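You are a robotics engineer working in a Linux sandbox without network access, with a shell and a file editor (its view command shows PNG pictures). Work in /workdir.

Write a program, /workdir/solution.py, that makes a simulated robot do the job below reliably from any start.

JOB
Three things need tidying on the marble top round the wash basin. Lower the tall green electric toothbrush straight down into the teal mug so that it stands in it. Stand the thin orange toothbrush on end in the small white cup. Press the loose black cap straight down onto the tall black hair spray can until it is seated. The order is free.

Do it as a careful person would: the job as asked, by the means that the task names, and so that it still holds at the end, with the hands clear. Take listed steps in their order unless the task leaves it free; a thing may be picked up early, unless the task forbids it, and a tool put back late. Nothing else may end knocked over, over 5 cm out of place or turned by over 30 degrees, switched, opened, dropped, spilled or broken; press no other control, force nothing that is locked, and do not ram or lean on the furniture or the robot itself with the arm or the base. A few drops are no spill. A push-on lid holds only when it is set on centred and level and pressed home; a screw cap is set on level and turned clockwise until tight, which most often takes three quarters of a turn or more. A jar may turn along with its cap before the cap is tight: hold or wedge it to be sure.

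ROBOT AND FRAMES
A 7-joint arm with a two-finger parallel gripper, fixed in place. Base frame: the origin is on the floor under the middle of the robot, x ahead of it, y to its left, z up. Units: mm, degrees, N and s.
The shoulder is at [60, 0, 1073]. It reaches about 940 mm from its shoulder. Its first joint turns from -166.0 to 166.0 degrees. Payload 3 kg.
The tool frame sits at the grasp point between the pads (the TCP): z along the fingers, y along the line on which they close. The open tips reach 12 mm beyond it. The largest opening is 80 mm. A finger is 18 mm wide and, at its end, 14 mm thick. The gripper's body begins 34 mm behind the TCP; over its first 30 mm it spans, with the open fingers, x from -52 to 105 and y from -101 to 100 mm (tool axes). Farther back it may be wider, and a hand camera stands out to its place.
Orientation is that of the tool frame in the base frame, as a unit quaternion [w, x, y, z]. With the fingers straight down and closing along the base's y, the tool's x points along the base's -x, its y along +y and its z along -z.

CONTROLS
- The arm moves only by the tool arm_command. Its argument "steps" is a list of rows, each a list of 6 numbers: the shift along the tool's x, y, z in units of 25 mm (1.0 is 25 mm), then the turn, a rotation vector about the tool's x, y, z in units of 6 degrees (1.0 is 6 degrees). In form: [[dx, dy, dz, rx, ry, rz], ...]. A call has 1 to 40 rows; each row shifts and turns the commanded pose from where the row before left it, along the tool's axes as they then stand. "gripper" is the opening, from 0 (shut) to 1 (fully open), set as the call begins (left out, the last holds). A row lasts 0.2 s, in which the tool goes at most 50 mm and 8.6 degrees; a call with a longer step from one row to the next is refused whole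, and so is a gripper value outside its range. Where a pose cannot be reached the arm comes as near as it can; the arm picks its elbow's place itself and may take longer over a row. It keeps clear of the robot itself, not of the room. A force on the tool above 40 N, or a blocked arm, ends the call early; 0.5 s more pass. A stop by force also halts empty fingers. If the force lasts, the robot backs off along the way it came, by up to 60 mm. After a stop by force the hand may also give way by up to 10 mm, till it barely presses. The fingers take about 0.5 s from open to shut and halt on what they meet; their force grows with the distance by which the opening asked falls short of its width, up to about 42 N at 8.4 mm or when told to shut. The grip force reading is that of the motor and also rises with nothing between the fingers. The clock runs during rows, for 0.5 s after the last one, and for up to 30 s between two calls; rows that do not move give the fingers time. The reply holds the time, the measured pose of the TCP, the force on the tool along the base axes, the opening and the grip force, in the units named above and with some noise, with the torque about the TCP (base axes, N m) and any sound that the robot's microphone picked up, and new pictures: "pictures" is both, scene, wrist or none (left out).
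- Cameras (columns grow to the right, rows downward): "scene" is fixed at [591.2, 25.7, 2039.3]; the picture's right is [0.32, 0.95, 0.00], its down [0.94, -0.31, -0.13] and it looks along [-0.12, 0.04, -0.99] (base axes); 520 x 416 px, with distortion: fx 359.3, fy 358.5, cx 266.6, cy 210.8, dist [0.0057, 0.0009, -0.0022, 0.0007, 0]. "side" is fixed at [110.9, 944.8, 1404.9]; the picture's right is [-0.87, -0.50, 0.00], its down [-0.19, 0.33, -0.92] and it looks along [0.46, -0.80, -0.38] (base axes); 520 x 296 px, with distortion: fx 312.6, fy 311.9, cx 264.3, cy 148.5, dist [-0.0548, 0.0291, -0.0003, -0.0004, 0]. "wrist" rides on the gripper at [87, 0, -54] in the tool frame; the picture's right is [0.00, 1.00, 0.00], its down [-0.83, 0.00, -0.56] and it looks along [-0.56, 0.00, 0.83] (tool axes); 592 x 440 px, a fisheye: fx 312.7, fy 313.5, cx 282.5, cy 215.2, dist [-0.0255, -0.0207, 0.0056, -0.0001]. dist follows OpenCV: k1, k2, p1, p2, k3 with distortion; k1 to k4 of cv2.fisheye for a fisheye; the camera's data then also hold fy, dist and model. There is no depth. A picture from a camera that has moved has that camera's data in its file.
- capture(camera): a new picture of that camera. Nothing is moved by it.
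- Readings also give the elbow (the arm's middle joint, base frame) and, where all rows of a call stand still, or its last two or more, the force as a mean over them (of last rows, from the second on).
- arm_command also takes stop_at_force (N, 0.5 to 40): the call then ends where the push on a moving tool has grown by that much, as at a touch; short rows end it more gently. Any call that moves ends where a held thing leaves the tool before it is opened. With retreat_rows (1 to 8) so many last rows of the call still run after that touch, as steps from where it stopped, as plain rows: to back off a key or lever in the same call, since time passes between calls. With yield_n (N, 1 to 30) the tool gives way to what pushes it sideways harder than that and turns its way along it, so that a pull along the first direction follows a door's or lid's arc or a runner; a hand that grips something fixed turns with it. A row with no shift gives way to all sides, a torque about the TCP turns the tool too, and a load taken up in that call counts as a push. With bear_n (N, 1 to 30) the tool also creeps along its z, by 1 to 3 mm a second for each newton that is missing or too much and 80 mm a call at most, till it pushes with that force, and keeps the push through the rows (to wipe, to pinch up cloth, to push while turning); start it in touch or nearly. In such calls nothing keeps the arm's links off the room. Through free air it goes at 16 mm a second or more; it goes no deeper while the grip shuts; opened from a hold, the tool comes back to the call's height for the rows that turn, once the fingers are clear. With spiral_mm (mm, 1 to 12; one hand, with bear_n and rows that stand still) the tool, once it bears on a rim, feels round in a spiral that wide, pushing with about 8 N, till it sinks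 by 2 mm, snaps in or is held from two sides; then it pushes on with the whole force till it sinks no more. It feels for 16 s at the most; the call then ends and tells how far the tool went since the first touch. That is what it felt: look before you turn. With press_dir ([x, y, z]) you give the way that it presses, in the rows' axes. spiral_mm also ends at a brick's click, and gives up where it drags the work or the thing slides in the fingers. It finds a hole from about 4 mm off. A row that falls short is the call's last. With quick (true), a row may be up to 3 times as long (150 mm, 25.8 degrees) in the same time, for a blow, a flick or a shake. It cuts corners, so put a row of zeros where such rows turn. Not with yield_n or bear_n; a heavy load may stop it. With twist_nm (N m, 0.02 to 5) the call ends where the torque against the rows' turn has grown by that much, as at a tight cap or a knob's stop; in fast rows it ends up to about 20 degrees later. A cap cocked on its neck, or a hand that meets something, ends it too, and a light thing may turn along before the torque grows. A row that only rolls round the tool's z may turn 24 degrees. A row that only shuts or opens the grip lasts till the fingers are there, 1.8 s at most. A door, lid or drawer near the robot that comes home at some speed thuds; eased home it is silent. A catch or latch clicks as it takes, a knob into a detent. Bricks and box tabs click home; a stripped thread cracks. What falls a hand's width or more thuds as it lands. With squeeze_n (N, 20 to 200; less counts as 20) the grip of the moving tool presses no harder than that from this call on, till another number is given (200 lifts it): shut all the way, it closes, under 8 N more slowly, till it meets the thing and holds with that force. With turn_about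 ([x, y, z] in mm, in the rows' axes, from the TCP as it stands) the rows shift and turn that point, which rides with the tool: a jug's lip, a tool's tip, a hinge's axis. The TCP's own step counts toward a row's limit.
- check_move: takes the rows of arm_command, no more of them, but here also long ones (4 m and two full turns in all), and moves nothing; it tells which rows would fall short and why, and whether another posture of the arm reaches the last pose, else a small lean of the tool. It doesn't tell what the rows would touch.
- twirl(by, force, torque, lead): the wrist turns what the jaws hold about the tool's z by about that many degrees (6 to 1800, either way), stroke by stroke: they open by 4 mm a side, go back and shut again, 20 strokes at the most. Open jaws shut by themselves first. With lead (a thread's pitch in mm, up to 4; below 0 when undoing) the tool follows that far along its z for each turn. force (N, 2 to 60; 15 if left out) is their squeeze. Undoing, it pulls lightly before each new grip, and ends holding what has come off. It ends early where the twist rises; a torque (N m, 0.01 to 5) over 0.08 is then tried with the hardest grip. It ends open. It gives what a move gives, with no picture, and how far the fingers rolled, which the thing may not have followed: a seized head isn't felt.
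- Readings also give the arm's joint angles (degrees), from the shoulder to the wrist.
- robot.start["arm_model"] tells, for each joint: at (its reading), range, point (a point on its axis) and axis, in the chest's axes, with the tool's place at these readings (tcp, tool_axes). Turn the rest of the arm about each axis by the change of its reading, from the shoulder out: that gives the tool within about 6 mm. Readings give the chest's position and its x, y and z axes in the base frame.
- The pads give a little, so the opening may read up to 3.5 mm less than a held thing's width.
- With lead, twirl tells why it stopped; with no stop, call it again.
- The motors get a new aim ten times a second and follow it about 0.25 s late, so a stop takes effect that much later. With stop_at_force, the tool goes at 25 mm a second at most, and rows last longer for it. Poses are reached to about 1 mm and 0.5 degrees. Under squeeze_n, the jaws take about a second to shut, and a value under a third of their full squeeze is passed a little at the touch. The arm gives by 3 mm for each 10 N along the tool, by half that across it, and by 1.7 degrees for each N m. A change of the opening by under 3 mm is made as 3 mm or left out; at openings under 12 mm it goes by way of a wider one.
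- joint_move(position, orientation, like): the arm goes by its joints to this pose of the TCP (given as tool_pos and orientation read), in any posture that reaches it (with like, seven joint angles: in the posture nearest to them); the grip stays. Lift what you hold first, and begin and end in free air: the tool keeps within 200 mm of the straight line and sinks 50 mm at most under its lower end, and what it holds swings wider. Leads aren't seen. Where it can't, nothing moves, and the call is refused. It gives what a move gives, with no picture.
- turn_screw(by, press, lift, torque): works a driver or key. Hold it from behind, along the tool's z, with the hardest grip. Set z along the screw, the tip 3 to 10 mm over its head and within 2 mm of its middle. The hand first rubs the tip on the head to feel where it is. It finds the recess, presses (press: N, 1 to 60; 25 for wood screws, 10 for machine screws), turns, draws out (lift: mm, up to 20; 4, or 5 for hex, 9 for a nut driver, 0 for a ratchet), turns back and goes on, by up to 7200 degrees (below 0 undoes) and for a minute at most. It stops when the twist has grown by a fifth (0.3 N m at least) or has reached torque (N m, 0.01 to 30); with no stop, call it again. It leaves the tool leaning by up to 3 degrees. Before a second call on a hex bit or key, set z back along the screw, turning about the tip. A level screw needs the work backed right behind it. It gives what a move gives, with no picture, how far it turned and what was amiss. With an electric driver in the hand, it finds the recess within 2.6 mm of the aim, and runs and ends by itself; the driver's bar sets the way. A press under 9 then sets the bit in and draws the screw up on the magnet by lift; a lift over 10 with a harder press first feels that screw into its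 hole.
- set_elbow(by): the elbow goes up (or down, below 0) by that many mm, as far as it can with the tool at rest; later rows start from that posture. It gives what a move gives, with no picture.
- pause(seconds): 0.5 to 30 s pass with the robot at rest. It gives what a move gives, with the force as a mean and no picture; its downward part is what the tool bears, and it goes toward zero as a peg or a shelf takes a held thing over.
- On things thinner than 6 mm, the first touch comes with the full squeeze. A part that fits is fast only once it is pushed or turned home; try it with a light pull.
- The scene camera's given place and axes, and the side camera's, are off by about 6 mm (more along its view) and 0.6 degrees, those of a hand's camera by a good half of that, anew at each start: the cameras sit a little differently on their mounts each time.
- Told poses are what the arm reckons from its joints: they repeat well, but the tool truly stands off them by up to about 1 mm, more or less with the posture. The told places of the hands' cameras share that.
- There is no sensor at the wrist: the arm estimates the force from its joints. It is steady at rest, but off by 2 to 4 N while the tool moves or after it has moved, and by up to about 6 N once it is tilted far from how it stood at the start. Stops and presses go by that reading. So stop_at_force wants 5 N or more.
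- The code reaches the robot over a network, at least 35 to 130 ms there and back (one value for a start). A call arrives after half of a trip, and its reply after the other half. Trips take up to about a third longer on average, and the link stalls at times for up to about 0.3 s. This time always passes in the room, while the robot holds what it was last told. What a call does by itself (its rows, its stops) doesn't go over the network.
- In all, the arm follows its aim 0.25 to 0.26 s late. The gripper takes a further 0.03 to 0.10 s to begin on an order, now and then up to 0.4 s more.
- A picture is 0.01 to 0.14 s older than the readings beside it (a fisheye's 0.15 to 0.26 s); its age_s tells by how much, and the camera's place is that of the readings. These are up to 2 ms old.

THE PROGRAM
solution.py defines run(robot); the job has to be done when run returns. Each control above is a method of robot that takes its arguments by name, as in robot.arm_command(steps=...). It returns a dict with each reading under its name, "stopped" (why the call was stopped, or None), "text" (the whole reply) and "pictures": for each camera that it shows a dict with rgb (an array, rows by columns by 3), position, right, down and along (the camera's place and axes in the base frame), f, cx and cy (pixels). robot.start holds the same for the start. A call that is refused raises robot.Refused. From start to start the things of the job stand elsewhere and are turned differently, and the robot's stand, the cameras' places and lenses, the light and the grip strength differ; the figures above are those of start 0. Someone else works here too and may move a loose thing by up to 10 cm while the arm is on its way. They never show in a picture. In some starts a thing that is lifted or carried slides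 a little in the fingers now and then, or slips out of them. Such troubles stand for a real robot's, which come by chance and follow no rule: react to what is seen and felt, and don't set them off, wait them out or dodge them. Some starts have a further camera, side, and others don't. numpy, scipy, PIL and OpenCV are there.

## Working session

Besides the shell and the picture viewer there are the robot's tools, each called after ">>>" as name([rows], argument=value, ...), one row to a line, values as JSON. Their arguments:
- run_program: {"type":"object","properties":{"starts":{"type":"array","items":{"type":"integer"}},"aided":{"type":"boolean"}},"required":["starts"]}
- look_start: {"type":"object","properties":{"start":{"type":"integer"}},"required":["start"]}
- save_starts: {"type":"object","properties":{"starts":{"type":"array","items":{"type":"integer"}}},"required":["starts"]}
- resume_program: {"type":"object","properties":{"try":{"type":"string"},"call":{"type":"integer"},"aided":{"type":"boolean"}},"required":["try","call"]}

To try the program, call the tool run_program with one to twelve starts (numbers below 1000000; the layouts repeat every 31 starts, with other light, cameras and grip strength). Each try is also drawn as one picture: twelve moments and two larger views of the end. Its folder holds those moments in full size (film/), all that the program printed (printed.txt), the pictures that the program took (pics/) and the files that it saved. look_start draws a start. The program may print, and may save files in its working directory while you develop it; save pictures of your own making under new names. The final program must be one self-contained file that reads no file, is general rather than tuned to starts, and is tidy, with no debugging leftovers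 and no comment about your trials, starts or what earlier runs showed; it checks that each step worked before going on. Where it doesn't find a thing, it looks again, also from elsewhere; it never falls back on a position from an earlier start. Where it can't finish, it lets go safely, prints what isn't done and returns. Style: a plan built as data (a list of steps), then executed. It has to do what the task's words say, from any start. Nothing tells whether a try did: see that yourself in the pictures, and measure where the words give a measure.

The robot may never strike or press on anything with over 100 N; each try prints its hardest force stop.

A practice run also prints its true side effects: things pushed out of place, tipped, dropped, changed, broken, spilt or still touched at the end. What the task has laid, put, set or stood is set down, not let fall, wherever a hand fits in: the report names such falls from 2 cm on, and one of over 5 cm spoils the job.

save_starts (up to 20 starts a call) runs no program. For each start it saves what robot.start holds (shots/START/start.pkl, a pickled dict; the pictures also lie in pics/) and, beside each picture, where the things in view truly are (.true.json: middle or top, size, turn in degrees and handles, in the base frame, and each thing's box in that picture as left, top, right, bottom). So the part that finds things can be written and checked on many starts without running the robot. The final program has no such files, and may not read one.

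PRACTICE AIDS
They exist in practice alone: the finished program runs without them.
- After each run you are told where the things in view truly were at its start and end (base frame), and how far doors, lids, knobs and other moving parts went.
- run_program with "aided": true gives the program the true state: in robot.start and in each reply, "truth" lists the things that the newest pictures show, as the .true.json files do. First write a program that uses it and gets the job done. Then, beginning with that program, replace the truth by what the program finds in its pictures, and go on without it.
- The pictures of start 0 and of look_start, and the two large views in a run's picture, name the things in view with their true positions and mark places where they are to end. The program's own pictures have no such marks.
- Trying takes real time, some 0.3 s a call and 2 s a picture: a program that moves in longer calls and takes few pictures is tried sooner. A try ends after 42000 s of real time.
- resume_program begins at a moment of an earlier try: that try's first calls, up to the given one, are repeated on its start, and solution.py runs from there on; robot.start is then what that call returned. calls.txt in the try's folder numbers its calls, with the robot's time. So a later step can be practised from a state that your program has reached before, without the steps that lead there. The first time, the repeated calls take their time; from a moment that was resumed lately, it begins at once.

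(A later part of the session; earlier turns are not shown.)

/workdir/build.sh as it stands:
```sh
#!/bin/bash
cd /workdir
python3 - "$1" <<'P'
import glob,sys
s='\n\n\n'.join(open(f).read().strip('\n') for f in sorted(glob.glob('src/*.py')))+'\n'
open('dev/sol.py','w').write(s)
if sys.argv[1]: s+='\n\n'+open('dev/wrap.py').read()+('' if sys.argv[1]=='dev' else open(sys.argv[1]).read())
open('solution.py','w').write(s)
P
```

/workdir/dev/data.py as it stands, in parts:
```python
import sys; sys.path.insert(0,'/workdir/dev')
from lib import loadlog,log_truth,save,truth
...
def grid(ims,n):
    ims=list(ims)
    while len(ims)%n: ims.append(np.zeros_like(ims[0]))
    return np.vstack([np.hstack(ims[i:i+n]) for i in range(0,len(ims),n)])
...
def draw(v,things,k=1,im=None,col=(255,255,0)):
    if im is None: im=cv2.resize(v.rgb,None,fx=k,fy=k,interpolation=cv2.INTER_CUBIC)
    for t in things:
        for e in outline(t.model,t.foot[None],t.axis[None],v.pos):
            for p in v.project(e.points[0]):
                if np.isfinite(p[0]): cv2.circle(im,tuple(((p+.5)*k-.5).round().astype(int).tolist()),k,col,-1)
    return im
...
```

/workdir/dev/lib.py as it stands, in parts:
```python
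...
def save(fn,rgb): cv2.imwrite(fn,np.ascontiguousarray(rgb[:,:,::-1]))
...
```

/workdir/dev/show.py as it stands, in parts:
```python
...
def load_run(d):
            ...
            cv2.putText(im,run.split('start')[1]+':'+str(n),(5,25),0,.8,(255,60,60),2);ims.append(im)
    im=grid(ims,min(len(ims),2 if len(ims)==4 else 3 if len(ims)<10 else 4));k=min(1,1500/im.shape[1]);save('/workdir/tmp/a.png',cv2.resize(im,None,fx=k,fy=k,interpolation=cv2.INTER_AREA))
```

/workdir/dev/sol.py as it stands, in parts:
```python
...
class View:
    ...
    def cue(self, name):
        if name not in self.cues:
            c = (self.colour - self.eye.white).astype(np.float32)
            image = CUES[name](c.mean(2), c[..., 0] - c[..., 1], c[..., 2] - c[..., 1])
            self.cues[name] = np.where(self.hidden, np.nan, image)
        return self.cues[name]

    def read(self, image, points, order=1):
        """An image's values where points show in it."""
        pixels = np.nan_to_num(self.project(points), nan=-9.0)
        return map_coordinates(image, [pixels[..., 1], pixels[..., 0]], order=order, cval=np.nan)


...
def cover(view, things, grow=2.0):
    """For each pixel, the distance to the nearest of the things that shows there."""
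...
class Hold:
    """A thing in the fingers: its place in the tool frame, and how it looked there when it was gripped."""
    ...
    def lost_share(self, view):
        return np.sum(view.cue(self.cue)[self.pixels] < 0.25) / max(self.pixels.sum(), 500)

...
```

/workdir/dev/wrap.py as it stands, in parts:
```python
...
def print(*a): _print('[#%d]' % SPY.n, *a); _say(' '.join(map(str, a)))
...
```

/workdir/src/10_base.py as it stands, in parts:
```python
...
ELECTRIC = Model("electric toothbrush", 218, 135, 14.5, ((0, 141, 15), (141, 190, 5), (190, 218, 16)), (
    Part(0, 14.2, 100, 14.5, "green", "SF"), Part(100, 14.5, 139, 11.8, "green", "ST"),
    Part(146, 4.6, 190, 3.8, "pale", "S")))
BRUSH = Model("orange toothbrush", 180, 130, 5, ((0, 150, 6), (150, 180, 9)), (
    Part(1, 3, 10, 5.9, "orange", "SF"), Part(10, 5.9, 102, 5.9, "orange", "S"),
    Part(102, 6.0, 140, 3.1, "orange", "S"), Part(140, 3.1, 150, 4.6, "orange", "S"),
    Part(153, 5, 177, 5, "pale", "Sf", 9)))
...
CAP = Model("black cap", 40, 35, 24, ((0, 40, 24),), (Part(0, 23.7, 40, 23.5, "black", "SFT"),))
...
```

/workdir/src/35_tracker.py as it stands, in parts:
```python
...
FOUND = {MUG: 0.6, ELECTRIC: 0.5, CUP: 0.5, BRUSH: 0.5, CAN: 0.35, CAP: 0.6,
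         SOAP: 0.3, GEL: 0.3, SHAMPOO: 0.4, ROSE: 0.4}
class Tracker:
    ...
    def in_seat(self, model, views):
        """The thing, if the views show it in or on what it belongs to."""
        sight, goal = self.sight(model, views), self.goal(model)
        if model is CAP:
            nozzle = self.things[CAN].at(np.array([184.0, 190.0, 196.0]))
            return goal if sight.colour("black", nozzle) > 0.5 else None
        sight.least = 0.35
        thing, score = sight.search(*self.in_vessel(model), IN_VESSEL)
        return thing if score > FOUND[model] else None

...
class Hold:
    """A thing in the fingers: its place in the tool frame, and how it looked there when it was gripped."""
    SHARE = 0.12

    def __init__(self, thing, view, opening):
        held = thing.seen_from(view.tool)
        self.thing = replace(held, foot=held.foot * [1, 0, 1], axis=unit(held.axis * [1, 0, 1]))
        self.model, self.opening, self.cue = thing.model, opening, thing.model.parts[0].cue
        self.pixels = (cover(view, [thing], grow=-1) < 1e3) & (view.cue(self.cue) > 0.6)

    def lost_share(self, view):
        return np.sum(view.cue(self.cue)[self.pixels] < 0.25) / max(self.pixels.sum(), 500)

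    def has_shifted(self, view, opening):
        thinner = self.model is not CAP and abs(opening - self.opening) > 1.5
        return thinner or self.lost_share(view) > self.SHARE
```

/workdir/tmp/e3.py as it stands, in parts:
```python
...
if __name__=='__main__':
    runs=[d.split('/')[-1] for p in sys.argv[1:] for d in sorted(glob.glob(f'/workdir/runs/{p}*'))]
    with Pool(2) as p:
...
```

```bash
cd /workdir && export OMP_NUM_THREADS=1 OPENBLAS_NUM_THREADS=1 && cat dev/data.py && cat > tmp/l1.py <<'E'
import sys,glob; sys.path.insert(0,'/workdir/dev')
from show import *
ims=[]
for r in [d.split('/')[-1] for p in sys.argv[1:] for d in sorted(glob.glob(f'/workdir/runs/{p}*'))]:
    log,V,van=load_run(r);A=list(V.values())
    for m in (ELECTRIC,BRUSH):
        H=[v for v in A if v.hold and v.hold.model is m]
        if not H: continue
        v=H[0];ld=v.load;v.load=None;h=Hold(ld,v,0);v.load=ld
        L=[h.lost_share(v) for v in H]
        print(r,m.name[:5],h.pixels.sum(),np.round(L,2))
        if max(L)>.09:
            for w in (H[0],H[int(np.argmax(L))]):
                im=draw(w,[]).copy()
                if w is not H[0]: im[h.pixels&(w.cue(h.cue)<.25)]=(255,0,255)
                cv2.putText(im,r.split('start')[1]+':'+str(w.n),(5,25),0,.8,(255,60,60),2);ims.append(im)
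im=grid(ims[:12],4);k=min(1,1600/im.shape[1]);save('/workdir/tmp/a.png',cv2.resize(im,None,fx=k,fy=k,interpolation=cv2.INTER_AREA))
E
python3 tmp/l1.py 013
```

```text
import sys; sys.path.insert(0,'/workdir/dev')
from lib import loadlog,log_truth,save,truth
import sol; from sol import *
np.set_printoptions(precision=2,suppress=True,linewidth=200)
SURVEYS=(1,2,7,8,9,12,14,16,19,20,23,27)
def pose_of(o): return Pose(np.array(o['tool_pos'],float),Rotation.from_quat(o['orientation'],scalar_first=True).as_matrix())
def views_of(log,eye):
    out=[]
    for n,k,o in log[1:]:
        if 'wrist' in (o.get('pictures') or {}) and 'tool_pos' in o:
            v=View(eye,o['pictures']['wrist'],pose_of(o),o['grip_width']);v.rgb=o['pictures']['wrist']['rgb'];v.n=k.get('n');v.reply=o;out.append(v)
    return out
def true_vanity(T,dx=-160):
    yaw=round((T['rinsing cup']['yaw']%360)-180);tap=np.array(T['basin tap lever']['centre'])
    return Vanity(*(tap+turn([0,0,yaw])@[dx,10,0])[:2],yaw)
def grid(ims,n):
    ims=list(ims)
    while len(ims)%n: ims.append(np.zeros_like(ims[0]))
    return np.vstack([np.hstack(ims[i:i+n]) for i in range(0,len(ims),n)])
NAMES={'electric toothbrush':ELECTRIC,'toothbrush':BRUSH,'tooth mug':MUG,'rinsing cup':CUP,'hair spray can':CAN,'hair spray can cap':CAP,'shower gel bottle':GEL}
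def true_things(T):
    out={}
    for n,m in NAMES.items():
        if n not in T: continue
        t=T[n];c=np.array(t.get('top',t.get('centre')),float)
        if m is BRUSH: a=heading(float(t['yaw']));out[m]=Thing(m,np.array([*c[:2],885])-90*a,a)
        else: out[m]=Thing(m,np.array([*c[:2],880]),UP)
    for n,m in (('shampoo flip cap',SHAMPOO),('soap dispenser pump',SOAP)):
        if n in T: out[m]=Thing(m,np.array([*T[n]['centre'][:2],880.]),UP)
    return out
def draw(v,things,k=1,im=None,col=(255,255,0)):
    if im is None: im=cv2.resize(v.rgb,None,fx=k,fy=k,interpolation=cv2.INTER_CUBIC)
    for t in things:
        for e in outline(t.model,t.foot[None],t.axis[None],v.pos):
            for p in v.project(e.points[0]):
                if np.isfinite(p[0]): cv2.circle(im,tuple(((p+.5)*k-.5).round().astype(int).tolist()),k,col,-1)
    return im
import lib
def layout(s):
    T=truth(s);import glob,pickle
    for f in sorted(glob.glob('/workdir/runs/*_start*/log.pkl')):
        if int(f.split('start')[1].split('/')[0])%31==s and 'basin tap lever' not in T and int(f.split('runs/')[1][:3])>=7:
            for n,k,o in pickle.load(open(f,'rb'))[:12]: T.update({t['name']:t for t in o.get('truth',[])})
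    th=true_things(T)
    cupT=T['rinsing cup'];yaw=round((cupT['yaw']%360)-180);R=turn([0,0,yaw])
    if 'basin tap lever' not in T: return None
    van=true_vanity(T);c=th[CUP].foot
    for m,d in ((MUG,(100,-5)),(CAP,(0,-730)),(GEL,(44,-830)),(SHAMPOO,(148,-802)),(SOAP,(179,-597)),(ROSE,(185,-668))):
        if m not in th or m is SOAP: th[m]=Thing(m,c+R@[*d,0],UP)
    return van,th
def true_now(o):
    """things of a reply whose true pose is plain: upright, or the toothbrush lying flat"""
    out={}
    for t in o.get('truth') or []:
        m=NAMES.get(t['name'])
        if m is None or 'centre' not in t or m is GEL: continue
        c=np.array(t['centre'],float)
        if m is BRUSH:
            if t.get('tilt',0)==0 and c[2]<892: a=heading(float(t['yaw']));out[m]=Thing(m,np.array([*c[:2],885])-90*a,a)
        elif t.get('tilt',0)<=1:
            z=t['foot_top_z'][0] if 'foot_top_z' in t else 880
            out[m]=Thing(m,np.array([*c[:2],z]),UP)
    return out
013_start10 elect 4462 [0.   0.14 0.14 0.15 0.15 0.15 0.15 0.15]
013_start10 orang 3846 [0.   0.   0.   0.   0.   0.   0.   0.01]
013_start11 elect 4671 [0.   0.2  0.2  0.21 0.17 0.17 0.18 0.18]
013_start11 orang 3678 [0.   0.   0.   0.   0.19 0.19 0.19 0.2 ]
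013_start4 elect 4483 [0.   0.08 0.08 0.08 0.08 0.08 0.08 0.08]
013_start4 orang 2961 [0.   0.01 0.01 0.01 0.02 0.03 0.03 0.05]
013_start5 elect 3841 [0.   0.   0.   0.03 0.03 0.03 0.03 0.03]
013_start5 orang 3108 [0.   0.05 0.04 0.05 0.13 0.13 0.13 0.17]
013_start6 elect 4738 [0.   0.09 0.09 0.12 0.13 0.13 0.13 0.13]
013_start6 orang 5682 [0.   0.   0.   0.   0.   0.   0.12 0.22]
013_start7 elect 3477 [0. 0. 0. 0. 0. 0. 0. 0.]
013_start7 orang 4093 [0. 0. 0. 0. 0. 0. 0. 0.]
013_start8 elect 3916 [0.   0.04 0.04 0.09 0.07 0.07 0.08 0.09]
013_start8 orang 3364 [0.   0.04 0.04 0.04 0.05 0.05 0.05 0.07]
013_start9 elect 3995 [0. 0. 0. 0. 0. 0. 0. 0.]
013_start9 orang 3491 [0.   0.01 0.01 0.01 0.01 0.01 0.01 0.05]
```

View /workdir/tmp/a.png

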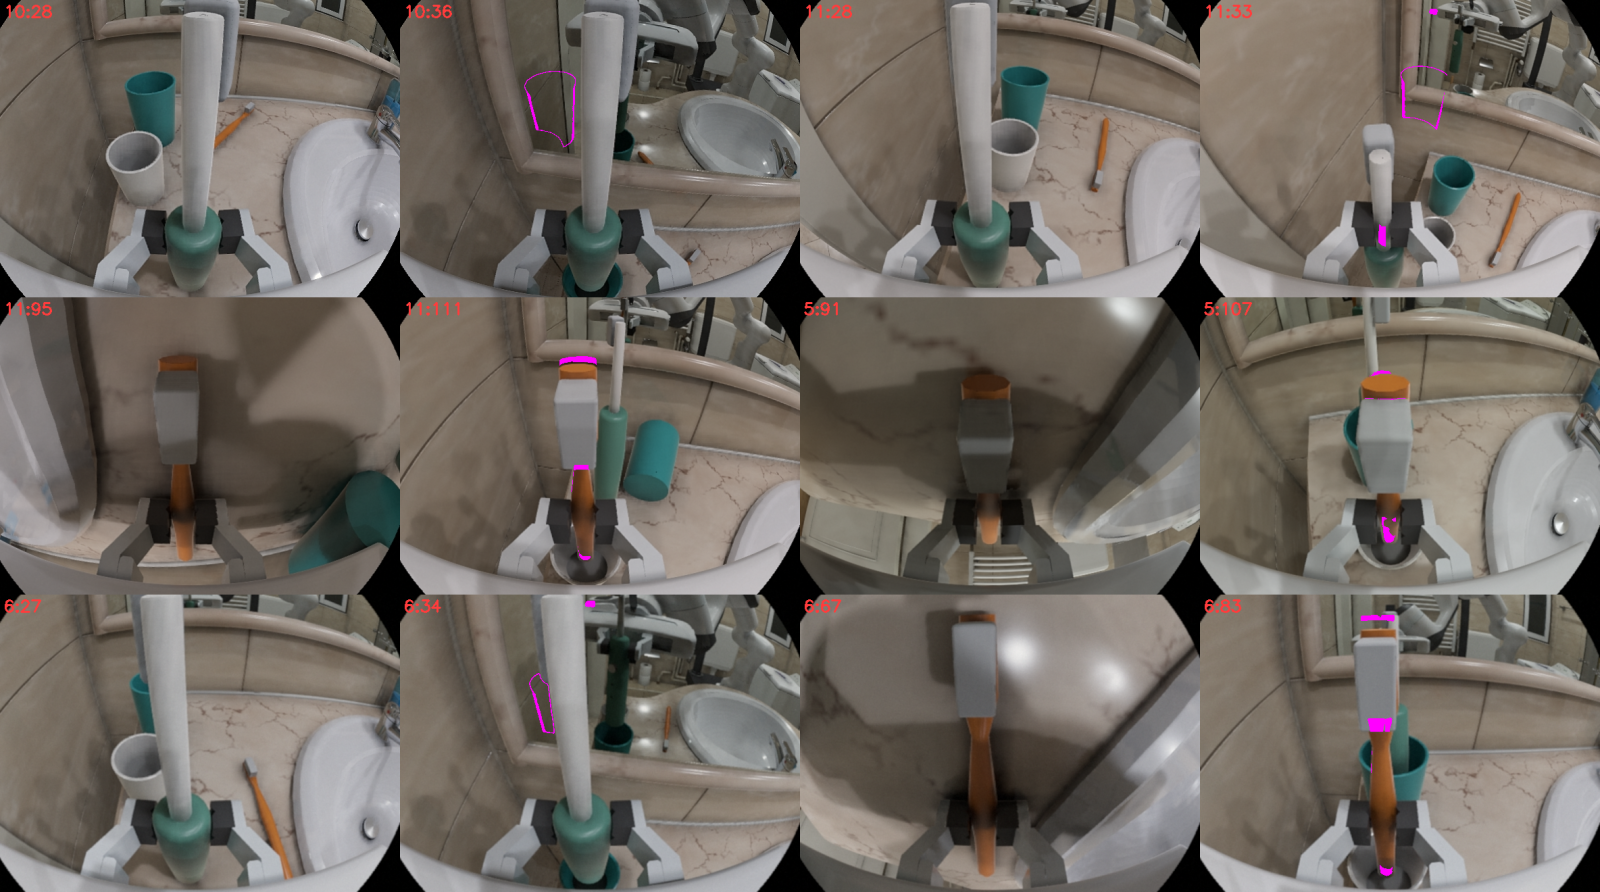

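```bash
cd /workdir && export OMP_NUM_THREADS=1 OPENBLAS_NUM_THREADS=1 && python3 - <<'E'
import re
p='src/35_tracker.py';s=open(p).read()
s=s.replace('''    SHARE = 0.12

''','''    TOLERANCE = {ELECTRIC: 0.2, BRUSH: 0.33, CAP: 0.07}

''')
s=s.replace('''        self.pixels = (cover(view, [thing], grow=-1) < 1e3) & (view.cue(self.cue) > 0.6)
''','''        coloured = ((cover(view, [thing], grow=-1) < 1e3) & (view.cue(self.cue) > 0.6)).astype(np.uint8)
        self.pixels = cv2.morphologyEx(coloured, cv2.MORPH_OPEN, np.ones((9, 9))) > 0
''')
s=s.replace("self.lost_share(view) > self.SHARE","self.lost_share(view) > self.TOLERANCE[self.model]")
s=s.replace("return thing if score > FOUND[model] else None","return thing if score > 0.7 * FOUND[model] else None")
open(p,'w').write(s)
E
./build.sh dev && python3 tmp/l1.py 012 013
```

```text
012_start0 elect 3259 [0. 0. 0. 0. 0. 0. 0.]
012_start0 orang 3890 [0.   0.   0.   0.03 0.02 0.03 0.04]
012_start1 elect 3311 [0. 0. 0. 0. 0. 0. 0.]
012_start1 orang 2658 [0.   0.   0.   0.   0.   0.   0.03]
012_start2 elect 4585 [0.   0.   0.06 0.06 0.06 0.06 0.06]
012_start2 orang 5193 [0.   0.   0.   0.   0.   0.   0.01]
012_start3 elect 3729 [0. 0. 0. 0. 0. 0. 0.]
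012_start3 orang 2554 [0.   0.01 0.01 0.01 0.01 0.01 0.05]
013_start10 elect 3722 [0. 0. 0. 0. 0. 0. 0. 0.]
013_start10 orang 3635 [0. 0. 0. 0. 0. 0. 0. 0.]
013_start11 elect 3926 [0.   0.07 0.08 0.08 0.07 0.07 0.08 0.07]
013_start11 orang 3635 [0.   0.   0.   0.   0.19 0.19 0.19 0.2 ]
013_start4 elect 4023 [0. 0. 0. 0. 0. 0. 0. 0.]
013_start4 orang 2778 [0.   0.01 0.01 0.01 0.01 0.01 0.02 0.02]
013_start5 elect 3669 [0. 0. 0. 0. 0. 0. 0. 0.]
013_start5 orang 3020 [0.   0.05 0.04 0.05 0.13 0.13 0.12 0.16]
013_start6 elect 4031 [0.   0.   0.   0.02 0.02 0.02 0.02 0.02]
013_start6 orang 5178 [0.   0.   0.   0.   0.   0.   0.07 0.16]
013_start7 elect 3253 [0. 0. 0. 0. 0. 0. 0. 0.]
013_start7 orang 3476 [0. 0. 0. 0. 0. 0. 0. 0.]
013_start8 elect 3688 [0.   0.03 0.03 0.05 0.04 0.04 0.05 0.05]
013_start8 orang 3301 [0.   0.04 0.04 0.03 0.04 0.04 0.03 0.07]
013_start9 elect 3846 [0. 0. 0. 0. 0. 0. 0. 0.]
013_start9 orang 3389 [0.   0.01 0.01 0.   0.01 0.01 0.   0.04]
```

>>> run_program(starts=[8,11,12,13,14,15,16,17], aided=true)

```text
start 8: the program ran to its end; ended at 416 s after 209 calls; force stops 0; side effects: none; picture: runs/014_start8/film.png
truly, at the start (base frame, mm): electric toothbrush middle [560.0, 569.0, 989.0], turned -38.0 degrees; tooth mug top [730.0, 522.0, 884.0], turned 180.0 degrees; toothbrush middle [630.0, 428.0, 889.0], turned 180.0 degrees; rinsing cup top [630.0, 527.0, 884.0], turned 180.0 degrees; hair spray can middle [671.0, -123.0, 979.0], turned 65.0 degrees
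truly, at the end (base frame, mm): electric toothbrush middle [731.0, 524.0, 993.0], turned -38.0 degrees; tooth mug top [730.0, 522.0, 884.0], turned 180.0 degrees; toothbrush middle [574.0, 453.0, 970.0], turned -154.0 degrees; hair spray can middle [671.0, -124.0, 979.0], turned 66.0 degrees; electric toothbrush button middle [721.0, 512.0, 984.0], slid to -0.0 (shut 0.0, open 2.0); rinsing cup middle [630.0, 527.0, 915.0], turned 180.0 degrees; basin tap lever middle [716.0, 145.0, 957.0], turned to -0.0 degrees (shut 0.0, open 28.0); tooth mug middle [730.0, 522.0, 928.0], turned 180.0 degrees
truly, parts that move: shower gel flip cap turns from 0 (shut) to 130 (open) degrees: -0 at the start, -0 to -0 on the way, -0 at the end; soap dispenser pump slides from 0 (shut) to 14 (open) mm: -0 at the start, -0 to -0 on the way, -0 at the end; shampoo flip cap turns from 0 (shut) to 130 (open) degrees: -0 at the start, -0 to -0 on the way, -0 at the end; basin tap lever turns from 0 (shut) to 28 (open) degrees: -0 at the start, -0 to -0 on the way, -0 at the end; shower wall-side door turns from 0 (shut) to 36 (open) degrees: 31 at the start, 31 to 31 on the way, 31 at the end; electric toothbrush button slides from 0 (shut) to 2 (open) mm: -0 at the start, -0 to -0 on the way, -0 at the end; extractor fan switch turns from -7 (shut) to 7 (open) degrees: -7 at the start, -7 to -7 on the way, -7 at the end; water heater switch turns from -7 (shut) to 7 (open) degrees: -7 at the start, -7 to -7 on the way, -7 at the end
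[#105] stand the orange toothbrush in the cup: something is in the hand's way
[#106] stand the orange toothbrush in the cup: the orange toothbrush slipped out of the fingers
[#124] stand the orange toothbrush in the cup: there is no room to grasp the orange toothbrush
[#124] stand the orange toothbrush in the cup: there is no room to grasp the orange toothbrush
[#124] stand the orange toothbrush in the cup: there is no room to grasp the orange toothbrush
[#124] stand the orange toothbrush in the cup: there is no room to grasp the orange toothbrush
[#124] stand the orange toothbrush in the cup: there is no room to grasp the orange toothbrush
[#138] press the cap onto the spray can: the black cap has shifted in the fingers
[#209] stand the orange toothbrush in the cup: there is no room to grasp the orange toothbrush
[#209] stand the orange toothbrush in the cup: there is no room to grasp the orange toothbrush
[#209] stand the orange toothbrush in the cup: there is no room to grasp the orange toothbrush
[#209] stand the orange toothbrush in the cup: there is no room to grasp the orange toothbrush
[#209] stand the orange toothbrush in the cup: there is no room to grasp the orange toothbrush
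[#209] stand the orange toothbrush in the cup: there is no room to grasp the orange toothbrush
[#209] stand the orange toothbrush in the cup: there is no room to grasp the orange toothbrush
[#209] done: stand the electric toothbrush in the mug
[#209] NOT done: stand the orange toothbrush in the cup
[#209] done: press the cap onto the spray can
cpu 162 s

start 11: the program ran to its end; ended at 342 s after 182 calls; force stops 1, the hardest at 42 N; side effects: none; picture: runs/014_start11/film.png
truly, at the start (base frame, mm): electric toothbrush middle [448.0, 639.0, 989.0], turned 105.0 degrees; tooth mug top [680.0, 636.0, 884.0], turned 180.0 degrees; toothbrush middle [658.0, 497.0, 889.0], turned 163.0 degrees; rinsing cup top [580.0, 641.0, 884.0], turned -180.0 degrees; hair spray can middle [750.0, -94.0, 979.0], turned -135.0 degrees
truly, at the end (base frame, mm): electric toothbrush middle [679.0, 638.0, 993.0], turned 63.0 degrees; tooth mug top [680.0, 636.0, 884.0], turned -180.0 degrees; toothbrush middle [573.0, 640.0, 974.0], turned -170.0 degrees; rinsing cup top [580.0, 641.0, 884.0], turned 180.0 degrees; hair spray can middle [750.0, -94.0, 979.0], turned -134.0 degrees; basin tap lever middle [666.0, 195.0, 957.0], turned to -0.0 degrees (shut 0.0, open 28.0); rinsing cup middle [580.0, 641.0, 915.0], turned 180.0 degrees; tooth mug middle [680.0, 636.0, 928.0], turned -180.0 degrees; soap dispenser pump middle [739.0, 54.0, 1057.0], slid to -0.0 (shut 0.0, open 14.0)
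truly, parts that move: shower gel flip cap turns from 0 (shut) to 130 (open) degrees: -0 at the start, -0 to -0 on the way, -0 at the end; soap dispenser pump slides from 0 (shut) to 14 (open) mm: -0 at the start, -0 to -0 on the way, -0 at the end; shampoo flip cap turns from 0 (shut) to 130 (open) degrees: -0 at the start, -0 to -0 on the way, -0 at the end; basin tap lever turns from 0 (shut) to 28 (open) degrees: -0 at the start, -0 to -0 on the way, -0 at the end; shower wall-side door turns from 0 (shut) to 36 (open) degrees: 31 at the start, 31 to 31 on the way, 31 at the end; electric toothbrush button slides from 0 (shut) to 2 (open) mm: -0 at the start, -0 to -0 on the way, -0 at the end; vanity fifth door turns from 0 (shut) to 88 (open) degrees: 0 at the start, 0 to 0 on the way, 0 at the end
[#173] press the cap onto the spray can: there is no room to press on the cap
[#173] press the cap onto the spray can: there is no room to press on the cap
[#173] press the cap onto the spray can: there is no room to press on the cap
[#173] press the cap onto the spray can: there is no room to press on the cap
[#173] press the cap onto the spray can: there is no room to press on the cap
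[#173] press the cap onto the spray can: there is no room to press on the cap
[#182] press the cap onto the spray can: there is no room to press on the cap
[#182] press the cap onto the spray can: there is no room to press on the cap
[#182] press the cap onto the spray can: there is no room to press on the cap
[#182] press the cap onto the spray can: there is no room to press on the cap
[#182] press the cap onto the spray can: there is no room to press on the cap
[#182] press the cap onto the spray can: there is no room to press on the cap
[#182] press the cap onto the spray can: there is no room to press on the cap
[#182] done: stand the electric toothbrush in the mug
[#182] done: stand the orange toothbrush in the cup
[#182] NOT done: press the cap onto the spray can
cpu 37 s

start 12: the program ran to its end; ended at 317 s after 171 calls; force stops 0; side effects: none; picture: runs/014_start12/film.png
truly, at the start (base frame, mm): electric toothbrush middle [600.0, 525.0, 989.0], turned 177.0 degrees; tooth mug top [680.0, 581.0, 884.0], turned 180.0 degrees; toothbrush middle [640.0, 444.0, 889.0], turned -4.0 degrees; rinsing cup top [580.0, 586.0, 884.0], turned 180.0 degrees; hair spray can middle [655.0, -129.0, 979.0], turned 145.0 degrees; soap dispenser pump middle [739.0, -1.0, 1057.0], slid to -0.0 (shut 0.0, open 14.0); shower gel flip cap middle [624.0, -244.0, 1068.0], turned to -0.0 degrees (shut 0.0, open 130.0); basin tap lever middle [666.0, 145.0, 957.0], turned to -0.0 degrees (shut 0.0, open 28.0); soap dispenser middle [748.0, -6.0, 956.0], turned -120.0 degrees; shampoo flip cap middle [728.0, -216.0, 1038.0], turned to -0.0 degrees (shut 0.0, open 130.0); mini rose water bottle cap middle [765.0, -82.0, 957.0], turned -110.0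 degrees; hair spray can cap middle [580.0, -144.0, 900.0], turned 180.0 degrees; shower gel bottle middle [624.0, -244.0, 970.0], turned -168.0 degrees; mini rose water bottle middle [765.0, -82.0, 920.0], turned -110.0 degrees; shampoo bottle middle [728.0, -216.0, 955.0], turned -160.0 degrees
truly, at the end (base frame, mm): electric toothbrush middle [681.0, 582.0, 993.0], turned 163.0 degrees; tooth mug top [680.0, 581.0, 884.0], turned 180.0 degrees; toothbrush middle [567.0, 584.0, 974.0], turned 180.0 degrees; rinsing cup top [580.0, 586.0, 884.0], turned 180.0 degrees; hair spray can middle [655.0, -129.0, 979.0], turned 145.0 degrees; basin tap lever middle [666.0, 145.0, 957.0], turned to -0.0 degrees (shut 0.0, open 28.0); rinsing cup middle [580.0, 586.0, 915.0], turned 180.0 degrees; tooth mug middle [680.0, 581.0, 928.0], turned 180.0 degrees; soap dispenser pump middle [739.0, -1.0, 1057.0], slid to -0.0 (shut 0.0, open 14.0)
truly, parts that move: soap dispenser pump slides from 0 (shut) to 14 (open) mm: -0 at the start, -0 to -0 on the way, -0 at the end; shower gel flip cap turns from 0 (shut) to 130 (open) degrees: -0 at the start, -0 to -0 on the way, -0 at the end; basin tap lever turns from 0 (shut) to 28 (open) degrees: -0 at the start, -0 to -0 on the way, -0 at the end; shampoo flip cap turns from 0 (shut) to 130 (open) degrees: -0 at the start, -0 to -0 on the way, -0 at the end; shower wall-side door turns from 0 (shut) to 36 (open) degrees: 31 at the start, 31 to 31 on the way, 31 at the end; vanity first door turns from 0 (shut) to 88 (open) degrees: 0 at the start, 0 to 0 on the way, 0 at the end; vanity second door turns from 0 (shut) to 88 (open) degrees: 0 at the start, 0 to 0 on the way, 0 at the end; electric toothbrush button slides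 from 0 (shut) to 2 (open) mm: -0 at the start, -0 to -0 on the way, -0 at the end
[#171] done: stand the electric toothbrush in the mug
[#171] done: stand the orange toothbrush in the cup
[#171] done: press the cap onto the spray can
cpu 31 s

start 13: the program ran to its end; ended at 334 s after 175 calls; force stops 0; side effects: none; picture: runs/014_start13/film.png
truly, at the start (base frame, mm): electric toothbrush middle [468.0, 460.0, 989.0], turned -74.0 degrees; tooth mug top [662.0, 505.0, 884.0], turned 180.0 degrees; toothbrush middle [674.0, 395.0, 889.0], turned 152.0 degrees; rinsing cup top [562.0, 510.0, 884.0], turned 180.0 degrees; hair spray can middle [646.0, -177.0, 979.0], turned 17.0 degrees; soap dispenser pump middle [721.0, -77.0, 1057.0], slid to -0.0 (shut 0.0, open 14.0); basin tap lever middle [666.0, 95.0, 957.0], turned to -0.0 degrees (shut 0.0, open 28.0); soap dispenser middle [730.0, -82.0, 956.0], turned -120.0 degrees; shower gel flip cap middle [606.0, -320.0, 1068.0], turned to -0.0 degrees (shut 0.0, open 130.0); hair spray can cap middle [562.0, -220.0, 900.0], turned 180.0 degrees; mini rose water bottle cap middle [747.0, -158.0, 957.0], turned -110.0 degrees; shampoo flip cap middle [710.0, -292.0, 1038.0], turned to -0.0 degrees (shut 0.0, open 130.0); mini rose water bottle middle [747.0, -158.0, 920.0], turned -110.0 degrees; shower gel bottle middle [606.0, -320.0, 970.0], turned -168.0 degrees
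truly, at the end (base frame, mm): electric toothbrush middle [661.0, 505.0, 993.0], turned -104.0 degrees; tooth mug top [662.0, 505.0, 884.0], turned 180.0 degrees; toothbrush middle [549.0, 510.0, 974.0], turned -76.0 degrees; rinsing cup top [562.0, 510.0, 884.0], turned 180.0 degrees; hair spray can middle [646.0, -176.0, 979.0], turned 17.0 degrees; electric toothbrush button middle [645.0, 509.0, 984.0], slid to -0.0 (shut 0.0, open 2.0); basin tap lever middle [666.0, 95.0, 957.0], turned to -0.0 degrees (shut 0.0, open 28.0); rinsing cup middle [562.0, 510.0, 915.0], turned 180.0 degrees; tooth mug middle [662.0, 505.0, 928.0], turned 180.0 degrees
truly, parts that move: soap dispenser pump slides from 0 (shut) to 14 (open) mm: -0 at the start, -0 to -0 on the way, -0 at the end; basin tap lever turns from 0 (shut) to 28 (open) degrees: -0 at the start, -0 to -0 on the way, -0 at the end; shower gel flip cap turns from 0 (shut) to 130 (open) degrees: -0 at the start, -0 to -0 on the way, -0 at the end; shampoo flip cap turns from 0 (shut) to 130 (open) degrees: -0 at the start, -0 to -0 on the way, -0 at the end; shower wall-side door turns from 0 (shut) to 36 (open) degrees: 31 at the start, 31 to 31 on the way, 31 at the end; electric toothbrush button slides from 0 (shut) to 2 (open) mm: -0 at the start, -0 to -0 on the way, -0 at the end
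[#175] done: stand the electric toothbrush in the mug
[#175] done: stand the orange toothbrush in the cup
[#175] done: press the cap onto the spray can
cpu 33 s

start 14: the program ran to its end; ended at 310 s after 167 calls; force stops 0; side effects: none; picture: runs/014_start14/film.png
truly, at the start (base frame, mm): electric toothbrush middle [444.0, 550.0, 989.0], turned -92.0 degrees; tooth mug top [680.0, 582.0, 884.0], turned 180.0 degrees; toothbrush middle [640.0, 478.0, 889.0], turned -166.0 degrees; rinsing cup top [580.0, 587.0, 884.0], turned 180.0 degrees; hair spray can middle [646.0, -160.0, 979.0], turned 83.0 degrees; soap dispenser pump middle [739.0, 0.0, 1057.0], slid to -0.0 (shut 0.0, open 14.0); shower gel flip cap middle [624.0, -243.0, 1068.0], turned to -0.0 degrees (shut 0.0, open 130.0); basin tap lever middle [666.0, 145.0, 957.0], turned to -0.0 degrees (shut 0.0, open 28.0); hair spray can cap middle [580.0, -143.0, 900.0], turned 180.0 degrees; shower gel bottle middle [624.0, -243.0, 970.0], turned -168.0 degrees; soap dispenser middle [748.0, -5.0, 956.0], turned -120.0 degrees
truly, at the end (base frame, mm): electric toothbrush middle [679.0, 584.0, 993.0], turned -142.0 degrees; tooth mug top [680.0, 582.0, 884.0], turned 180.0 degrees; toothbrush middle [568.0, 586.0, 974.0], turned -149.0 degrees; rinsing cup top [580.0, 587.0, 884.0], turned 180.0 degrees; hair spray can middle [647.0, -160.0, 979.0], turned 83.0 degrees; basin tap lever middle [666.0, 145.0, 957.0], turned to -0.0 degrees (shut 0.0, open 28.0); electric toothbrush button middle [669.0, 597.0, 984.0], slid to -0.0 (shut 0.0, open 2.0); rinsing cup middle [580.0, 587.0, 915.0], turned 180.0 degrees; tooth mug middle [680.0, 582.0, 928.0], turned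 180.0 degrees; soap dispenser pump middle [739.0, 0.0, 1057.0], slid to -0.0 (shut 0.0, open 14.0)
truly, parts that move: soap dispenser pump slides from 0 (shut) to 14 (open) mm: -0 at the start, -0 to -0 on the way, -0 at the end; shower gel flip cap turns from 0 (shut) to 130 (open) degrees: -0 at the start, -0 to -0 on the way, -0 at the end; basin tap lever turns from 0 (shut) to 28 (open) degrees: -0 at the start, -0 to -0 on the way, -0 at the end; shampoo flip cap turns from 0 (shut) to 130 (open) degrees: -0 at the start, -0 to -0 on the way, -0 at the end; shower wall-side door turns from 0 (shut) to 36 (open) degrees: 31 at the start, 31 to 31 on the way, 31 at the end; electric toothbrush button slides from 0 (shut) to 2 (open) mm: -0 at the start, -0 to -0 on the way, -0 at the end
[#62] stand the orange toothbrush in the cup: the orange toothbrush is no longer where it was
[#167] done: stand the electric toothbrush in the mug
[#167] done: stand the orange toothbrush in the cup
[#167] done: press the cap onto the spray can
cpu 33 s

start 15: the program ran to its end; ended at 364 s after 189 calls; force stops 0; side effects: none; picture: runs/014_start15/film.png
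truly, at the start (base frame, mm): electric toothbrush middle [461.0, 343.0, 989.0], turned -39.0 degrees; tooth mug top [680.0, 495.0, 884.0], turned 180.0 degrees; toothbrush middle [679.0, 370.0, 889.0], turned 12.0 degrees; rinsing cup top [580.0, 500.0, 884.0], turned 180.0 degrees; hair spray can middle [750.0, -235.0, 979.0], turned -135.0 degrees; soap dispenser pump middle [739.0, -87.0, 1057.0], slid to -0.0 (shut 0.0, open 14.0); basin tap lever middle [666.0, 45.0, 957.0], turned to -0.0 degrees (shut 0.0, open 28.0); shower gel flip cap middle [624.0, -330.0, 1068.0], turned to -0.0 degrees (shut 0.0, open 130.0); electric toothbrush button middle [451.0, 330.0, 980.0], slid to -0.0 (shut 0.0, open 2.0); soap dispenser middle [748.0, -92.0, 956.0], turned -120.0 degrees
truly, at the end (base frame, mm): electric toothbrush middle [679.0, 492.0, 993.0], turned -65.0 degrees; tooth mug top [680.0, 495.0, 884.0], turned 180.0 degrees; toothbrush middle [566.0, 501.0, 974.0], turned 89.0 degrees; rinsing cup top [580.0, 500.0, 884.0], turned 180.0 degrees; hair spray can middle [750.0, -234.0, 979.0], turned -135.0 degrees; basin tap lever middle [666.0, 45.0, 957.0], turned to -0.0 degrees (shut 0.0, open 28.0); electric toothbrush button middle [664.0, 485.0, 984.0], slid to -0.0 (shut 0.0, open 2.0); rinsing cup middle [580.0, 500.0, 915.0], turned 180.0 degrees; tooth mug middle [680.0, 495.0, 928.0], turned 180.0 degrees; soap dispenser pump middle [739.0, -87.0, 1057.0], slid to -0.0 (shut 0.0, open 14.0)
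truly, parts that move: soap dispenser pump slides from 0 (shut) to 14 (open) mm: -0 at the start, -0 to -0 on the way, -0 at the end; basin tap lever turns from 0 (shut) to 28 (open) degrees: -0 at the start, -0 to -0 on the way, -0 at the end; shower gel flip cap turns from 0 (shut) to 130 (open) degrees: -0 at the start, -0 to -0 on the way, -0 at the end; electric toothbrush button slides from 0 (shut) to 2 (open) mm: -0 at the start, -0 to -0 on the way, -0 at the end; shampoo flip cap turns from 0 (shut) to 130 (open) degrees: -0 at the start, -0 to -0 on the way, -0 at the end; shower wall-side door turns from 0 (shut) to 36 (open) degrees: 31 at the start, 31 to 31 on the way, 31 at the end; vanity first door turns from 0 (shut) to 88 (open) degrees: 0 at the start, 0 to 0 on the way, 0 at the end; vanity second door turns from 0 (shut) to 88 (open) degrees: 0 at the start, 0 to 0 on the way, 0 at the end
[#61] stand the orange toothbrush in the cup: the orange toothbrush is no longer where it was
[#180] press the cap onto the spray can: there is no room to press on the cap
[#180] press the cap onto the spray can: there is no room to press on the cap
[#180] press the cap onto the spray can: there is no room to press on the cap
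[#180] press the cap onto the spray can: there is no room to press on the cap
[#180] press the cap onto the spray can: there is no room to press on the cap
[#180] press the cap onto the spray can: there is no room to press on the cap
[#189] press the cap onto the spray can: there is no room to press on the cap
[#189] press the cap onto the spray can: there is no room to press on the cap
[#189] press the cap onto the spray can: there is no room to press on the cap
[#189] press the cap onto the spray can: there is no room to press on the cap
[#189] press the cap onto the spray can: there is no room to press on the cap
[#189] press the cap onto the spray can: there is no room to press on the cap
[#189] press the cap onto the spray can: there is no room to press on the cap
[#189] done: stand the electric toothbrush in the mug
[#189] done: stand the orange toothbrush in the cup
[#189] NOT done: press the cap onto the spray can
cpu 44 s

start 16: the program ran to its end; ended at 370 s after 193 calls; force stops 0; side effects: none; picture: runs/014_start16/film.png
truly, at the start (base frame, mm): electric toothbrush middle [817.0, 136.0, 989.0], turned 116.0 degrees; tooth mug top [898.0, -42.0, 884.0], turned 135.0 degrees; toothbrush middle [812.0, -76.0, 889.0], turned 115.0 degrees; rinsing cup top [831.0, 32.0, 884.0], turned 135.0 degrees; hair spray can middle [431.0, -608.0, 979.0], turned -180.0 degrees; soap dispenser pump middle [528.0, -496.0, 1057.0], slid to -0.0 (shut 0.0, open 14.0); basin tap lever middle [609.0, -333.0, 957.0], turned to -0.0 degrees (shut 0.0, open 28.0); shower gel flip cap middle [275.0, -586.0, 1068.0], turned to -0.0 degrees (shut 0.0, open 130.0); soap dispenser middle [531.0, -506.0, 956.0], turned -165.0 degrees; shampoo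 flip cap middle [368.0, -640.0, 1038.0], turned to -0.0 degrees (shut 0.0, open 130.0); mini rose water bottle cap middle [489.0, -571.0, 957.0], turned -155.0 degrees; hair spray can cap middle [315.0, -484.0, 900.0], turned 135.0 degrees
truly, at the end (base frame, mm): electric toothbrush middle [899.0, -42.0, 993.0], turned 96.0 degrees; toothbrush middle [821.0, 36.0, 974.0], turned -120.0 degrees; rinsing cup top [831.0, 32.0, 884.0], turned 135.0 degrees; hair spray can middle [433.0, -608.0, 979.0], turned 180.0 degrees; basin tap lever middle [609.0, -333.0, 957.0], turned to -0.0 degrees (shut 0.0, open 28.0); rinsing cup middle [831.0, 32.0, 915.0], turned 135.0 degrees; tooth mug middle [898.0, -42.0, 928.0], turned 135.0 degrees
truly, parts that move: soap dispenser pump slides from 0 (shut) to 14 (open) mm: -0 at the start, -0 to -0 on the way, -0 at the end; basin tap lever turns from 0 (shut) to 28 (open) degrees: -0 at the start, -0 to -0 on the way, -0 at the end; shower gel flip cap turns from 0 (shut) to 130 (open) degrees: -0 at the start, -0 to -0 on the way, -0 at the end; shampoo flip cap turns from 0 (shut) to 130 (open) degrees: -0 at the start, -0 to -0 on the way, -0 at the end; shower wall-side door turns from 0 (shut) to 36 (open) degrees: 31 at the start, 31 to 31 on the way, 31 at the end; vanity first door turns from 0 (shut) to 88 (open) degrees: 0 at the start, 0 to 0 on the way, 0 at the end; vanity second door turns from 0 (shut) to 88 (open) degrees: 0 at the start, 0 to 0 on the way, 0 at the end
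[#62] stand the orange toothbrush in the cup: the orange toothbrush is no longer where it was
[#193] done: stand the electric toothbrush in the mug
[#193] done: stand the orange toothbrush in the cup
[#193] done: press the cap onto the spray can
cpu 41 s

start 17: the program ran to its end; ended at 282 s after 148 calls; force stops 0; side effects: none; picture: runs/014_start17/film.png
truly, at the start (base frame, mm): electric toothbrush middle [441.0, 622.0, 989.0], turned -84.0 degrees; tooth mug top [680.0, 592.0, 884.0], turned 180.0 degrees; toothbrush middle [531.0, 533.0, 889.0], turned 177.0 degrees; rinsing cup top [580.0, 597.0, 884.0], turned 180.0 degrees; hair spray can middle [683.0, -129.0, 979.0], turned -88.0 degrees; soap dispenser pump middle [739.0, 10.0, 1057.0], slid to -0.0 (shut 0.0, open 14.0); basin tap lever middle [667.0, 195.0, 957.0], turned to -0.0 degrees (shut 0.0, open 28.0); shower gel flip cap middle [624.0, -233.0, 1068.0], turned to -0.0 degrees (shut 0.0, open 130.0); hair spray can cap middle [580.0, -133.0, 900.0], turned 180.0 degrees
truly, at the end (base frame, mm): electric toothbrush middle [681.0, 591.0, 993.0], turned -122.0 degrees; tooth mug top [680.0, 592.0, 884.0], turned 180.0 degrees; toothbrush middle [568.0, 594.0, 974.0], turned 10.0 degrees; rinsing cup top [580.0, 597.0, 884.0], turned 180.0 degrees; hair spray can middle [684.0, -131.0, 979.0], turned -89.0 degrees; electric toothbrush button middle [667.0, 599.0, 984.0], slid to -0.0 (shut 0.0, open 2.0); rinsing cup middle [580.0, 597.0, 915.0], turned 180.0 degrees; basin tap lever middle [667.0, 195.0, 957.0], turned to -0.0 degrees (shut 0.0, open 28.0); tooth mug middle [680.0, 592.0, 928.0], turned 180.0 degrees
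truly, parts that move: soap dispenser pump slides from 0 (shut) to 14 (open) mm: -0 at the start, -0 to -0 on the way, -0 at the end; basin tap lever turns from 0 (shut) to 28 (open) degrees: -0 at the start, -0 to -0 on the way, -0 at the end; shower gel flip cap turns from 0 (shut) to 130 (open) degrees: -0 at the start, -0 to -0 on the way, -0 at the end; shampoo flip cap turns from 0 (shut) to 130 (open) degrees: -0 at the start, -0 to -0 on the way, -0 at the end; shower wall-side door turns from 0 (shut) to 36 (open) degrees: 31 at the start, 31 to 31 on the way, 31 at the end; electric toothbrush button slides from 0 (shut) to 2 (open) mm: -0 at the start, -0 to -0 on the way, -0 at the end; vanity first door turns from 0 (shut) to 88 (open) degrees: 0 at the start, 0 to 0 on the way, 0 at the end
[#148] done: stand the electric toothbrush in the mug
[#148] done: stand the orange toothbrush in the cup
[#148] done: press the cap onto the spray can
cpu 27 s
```

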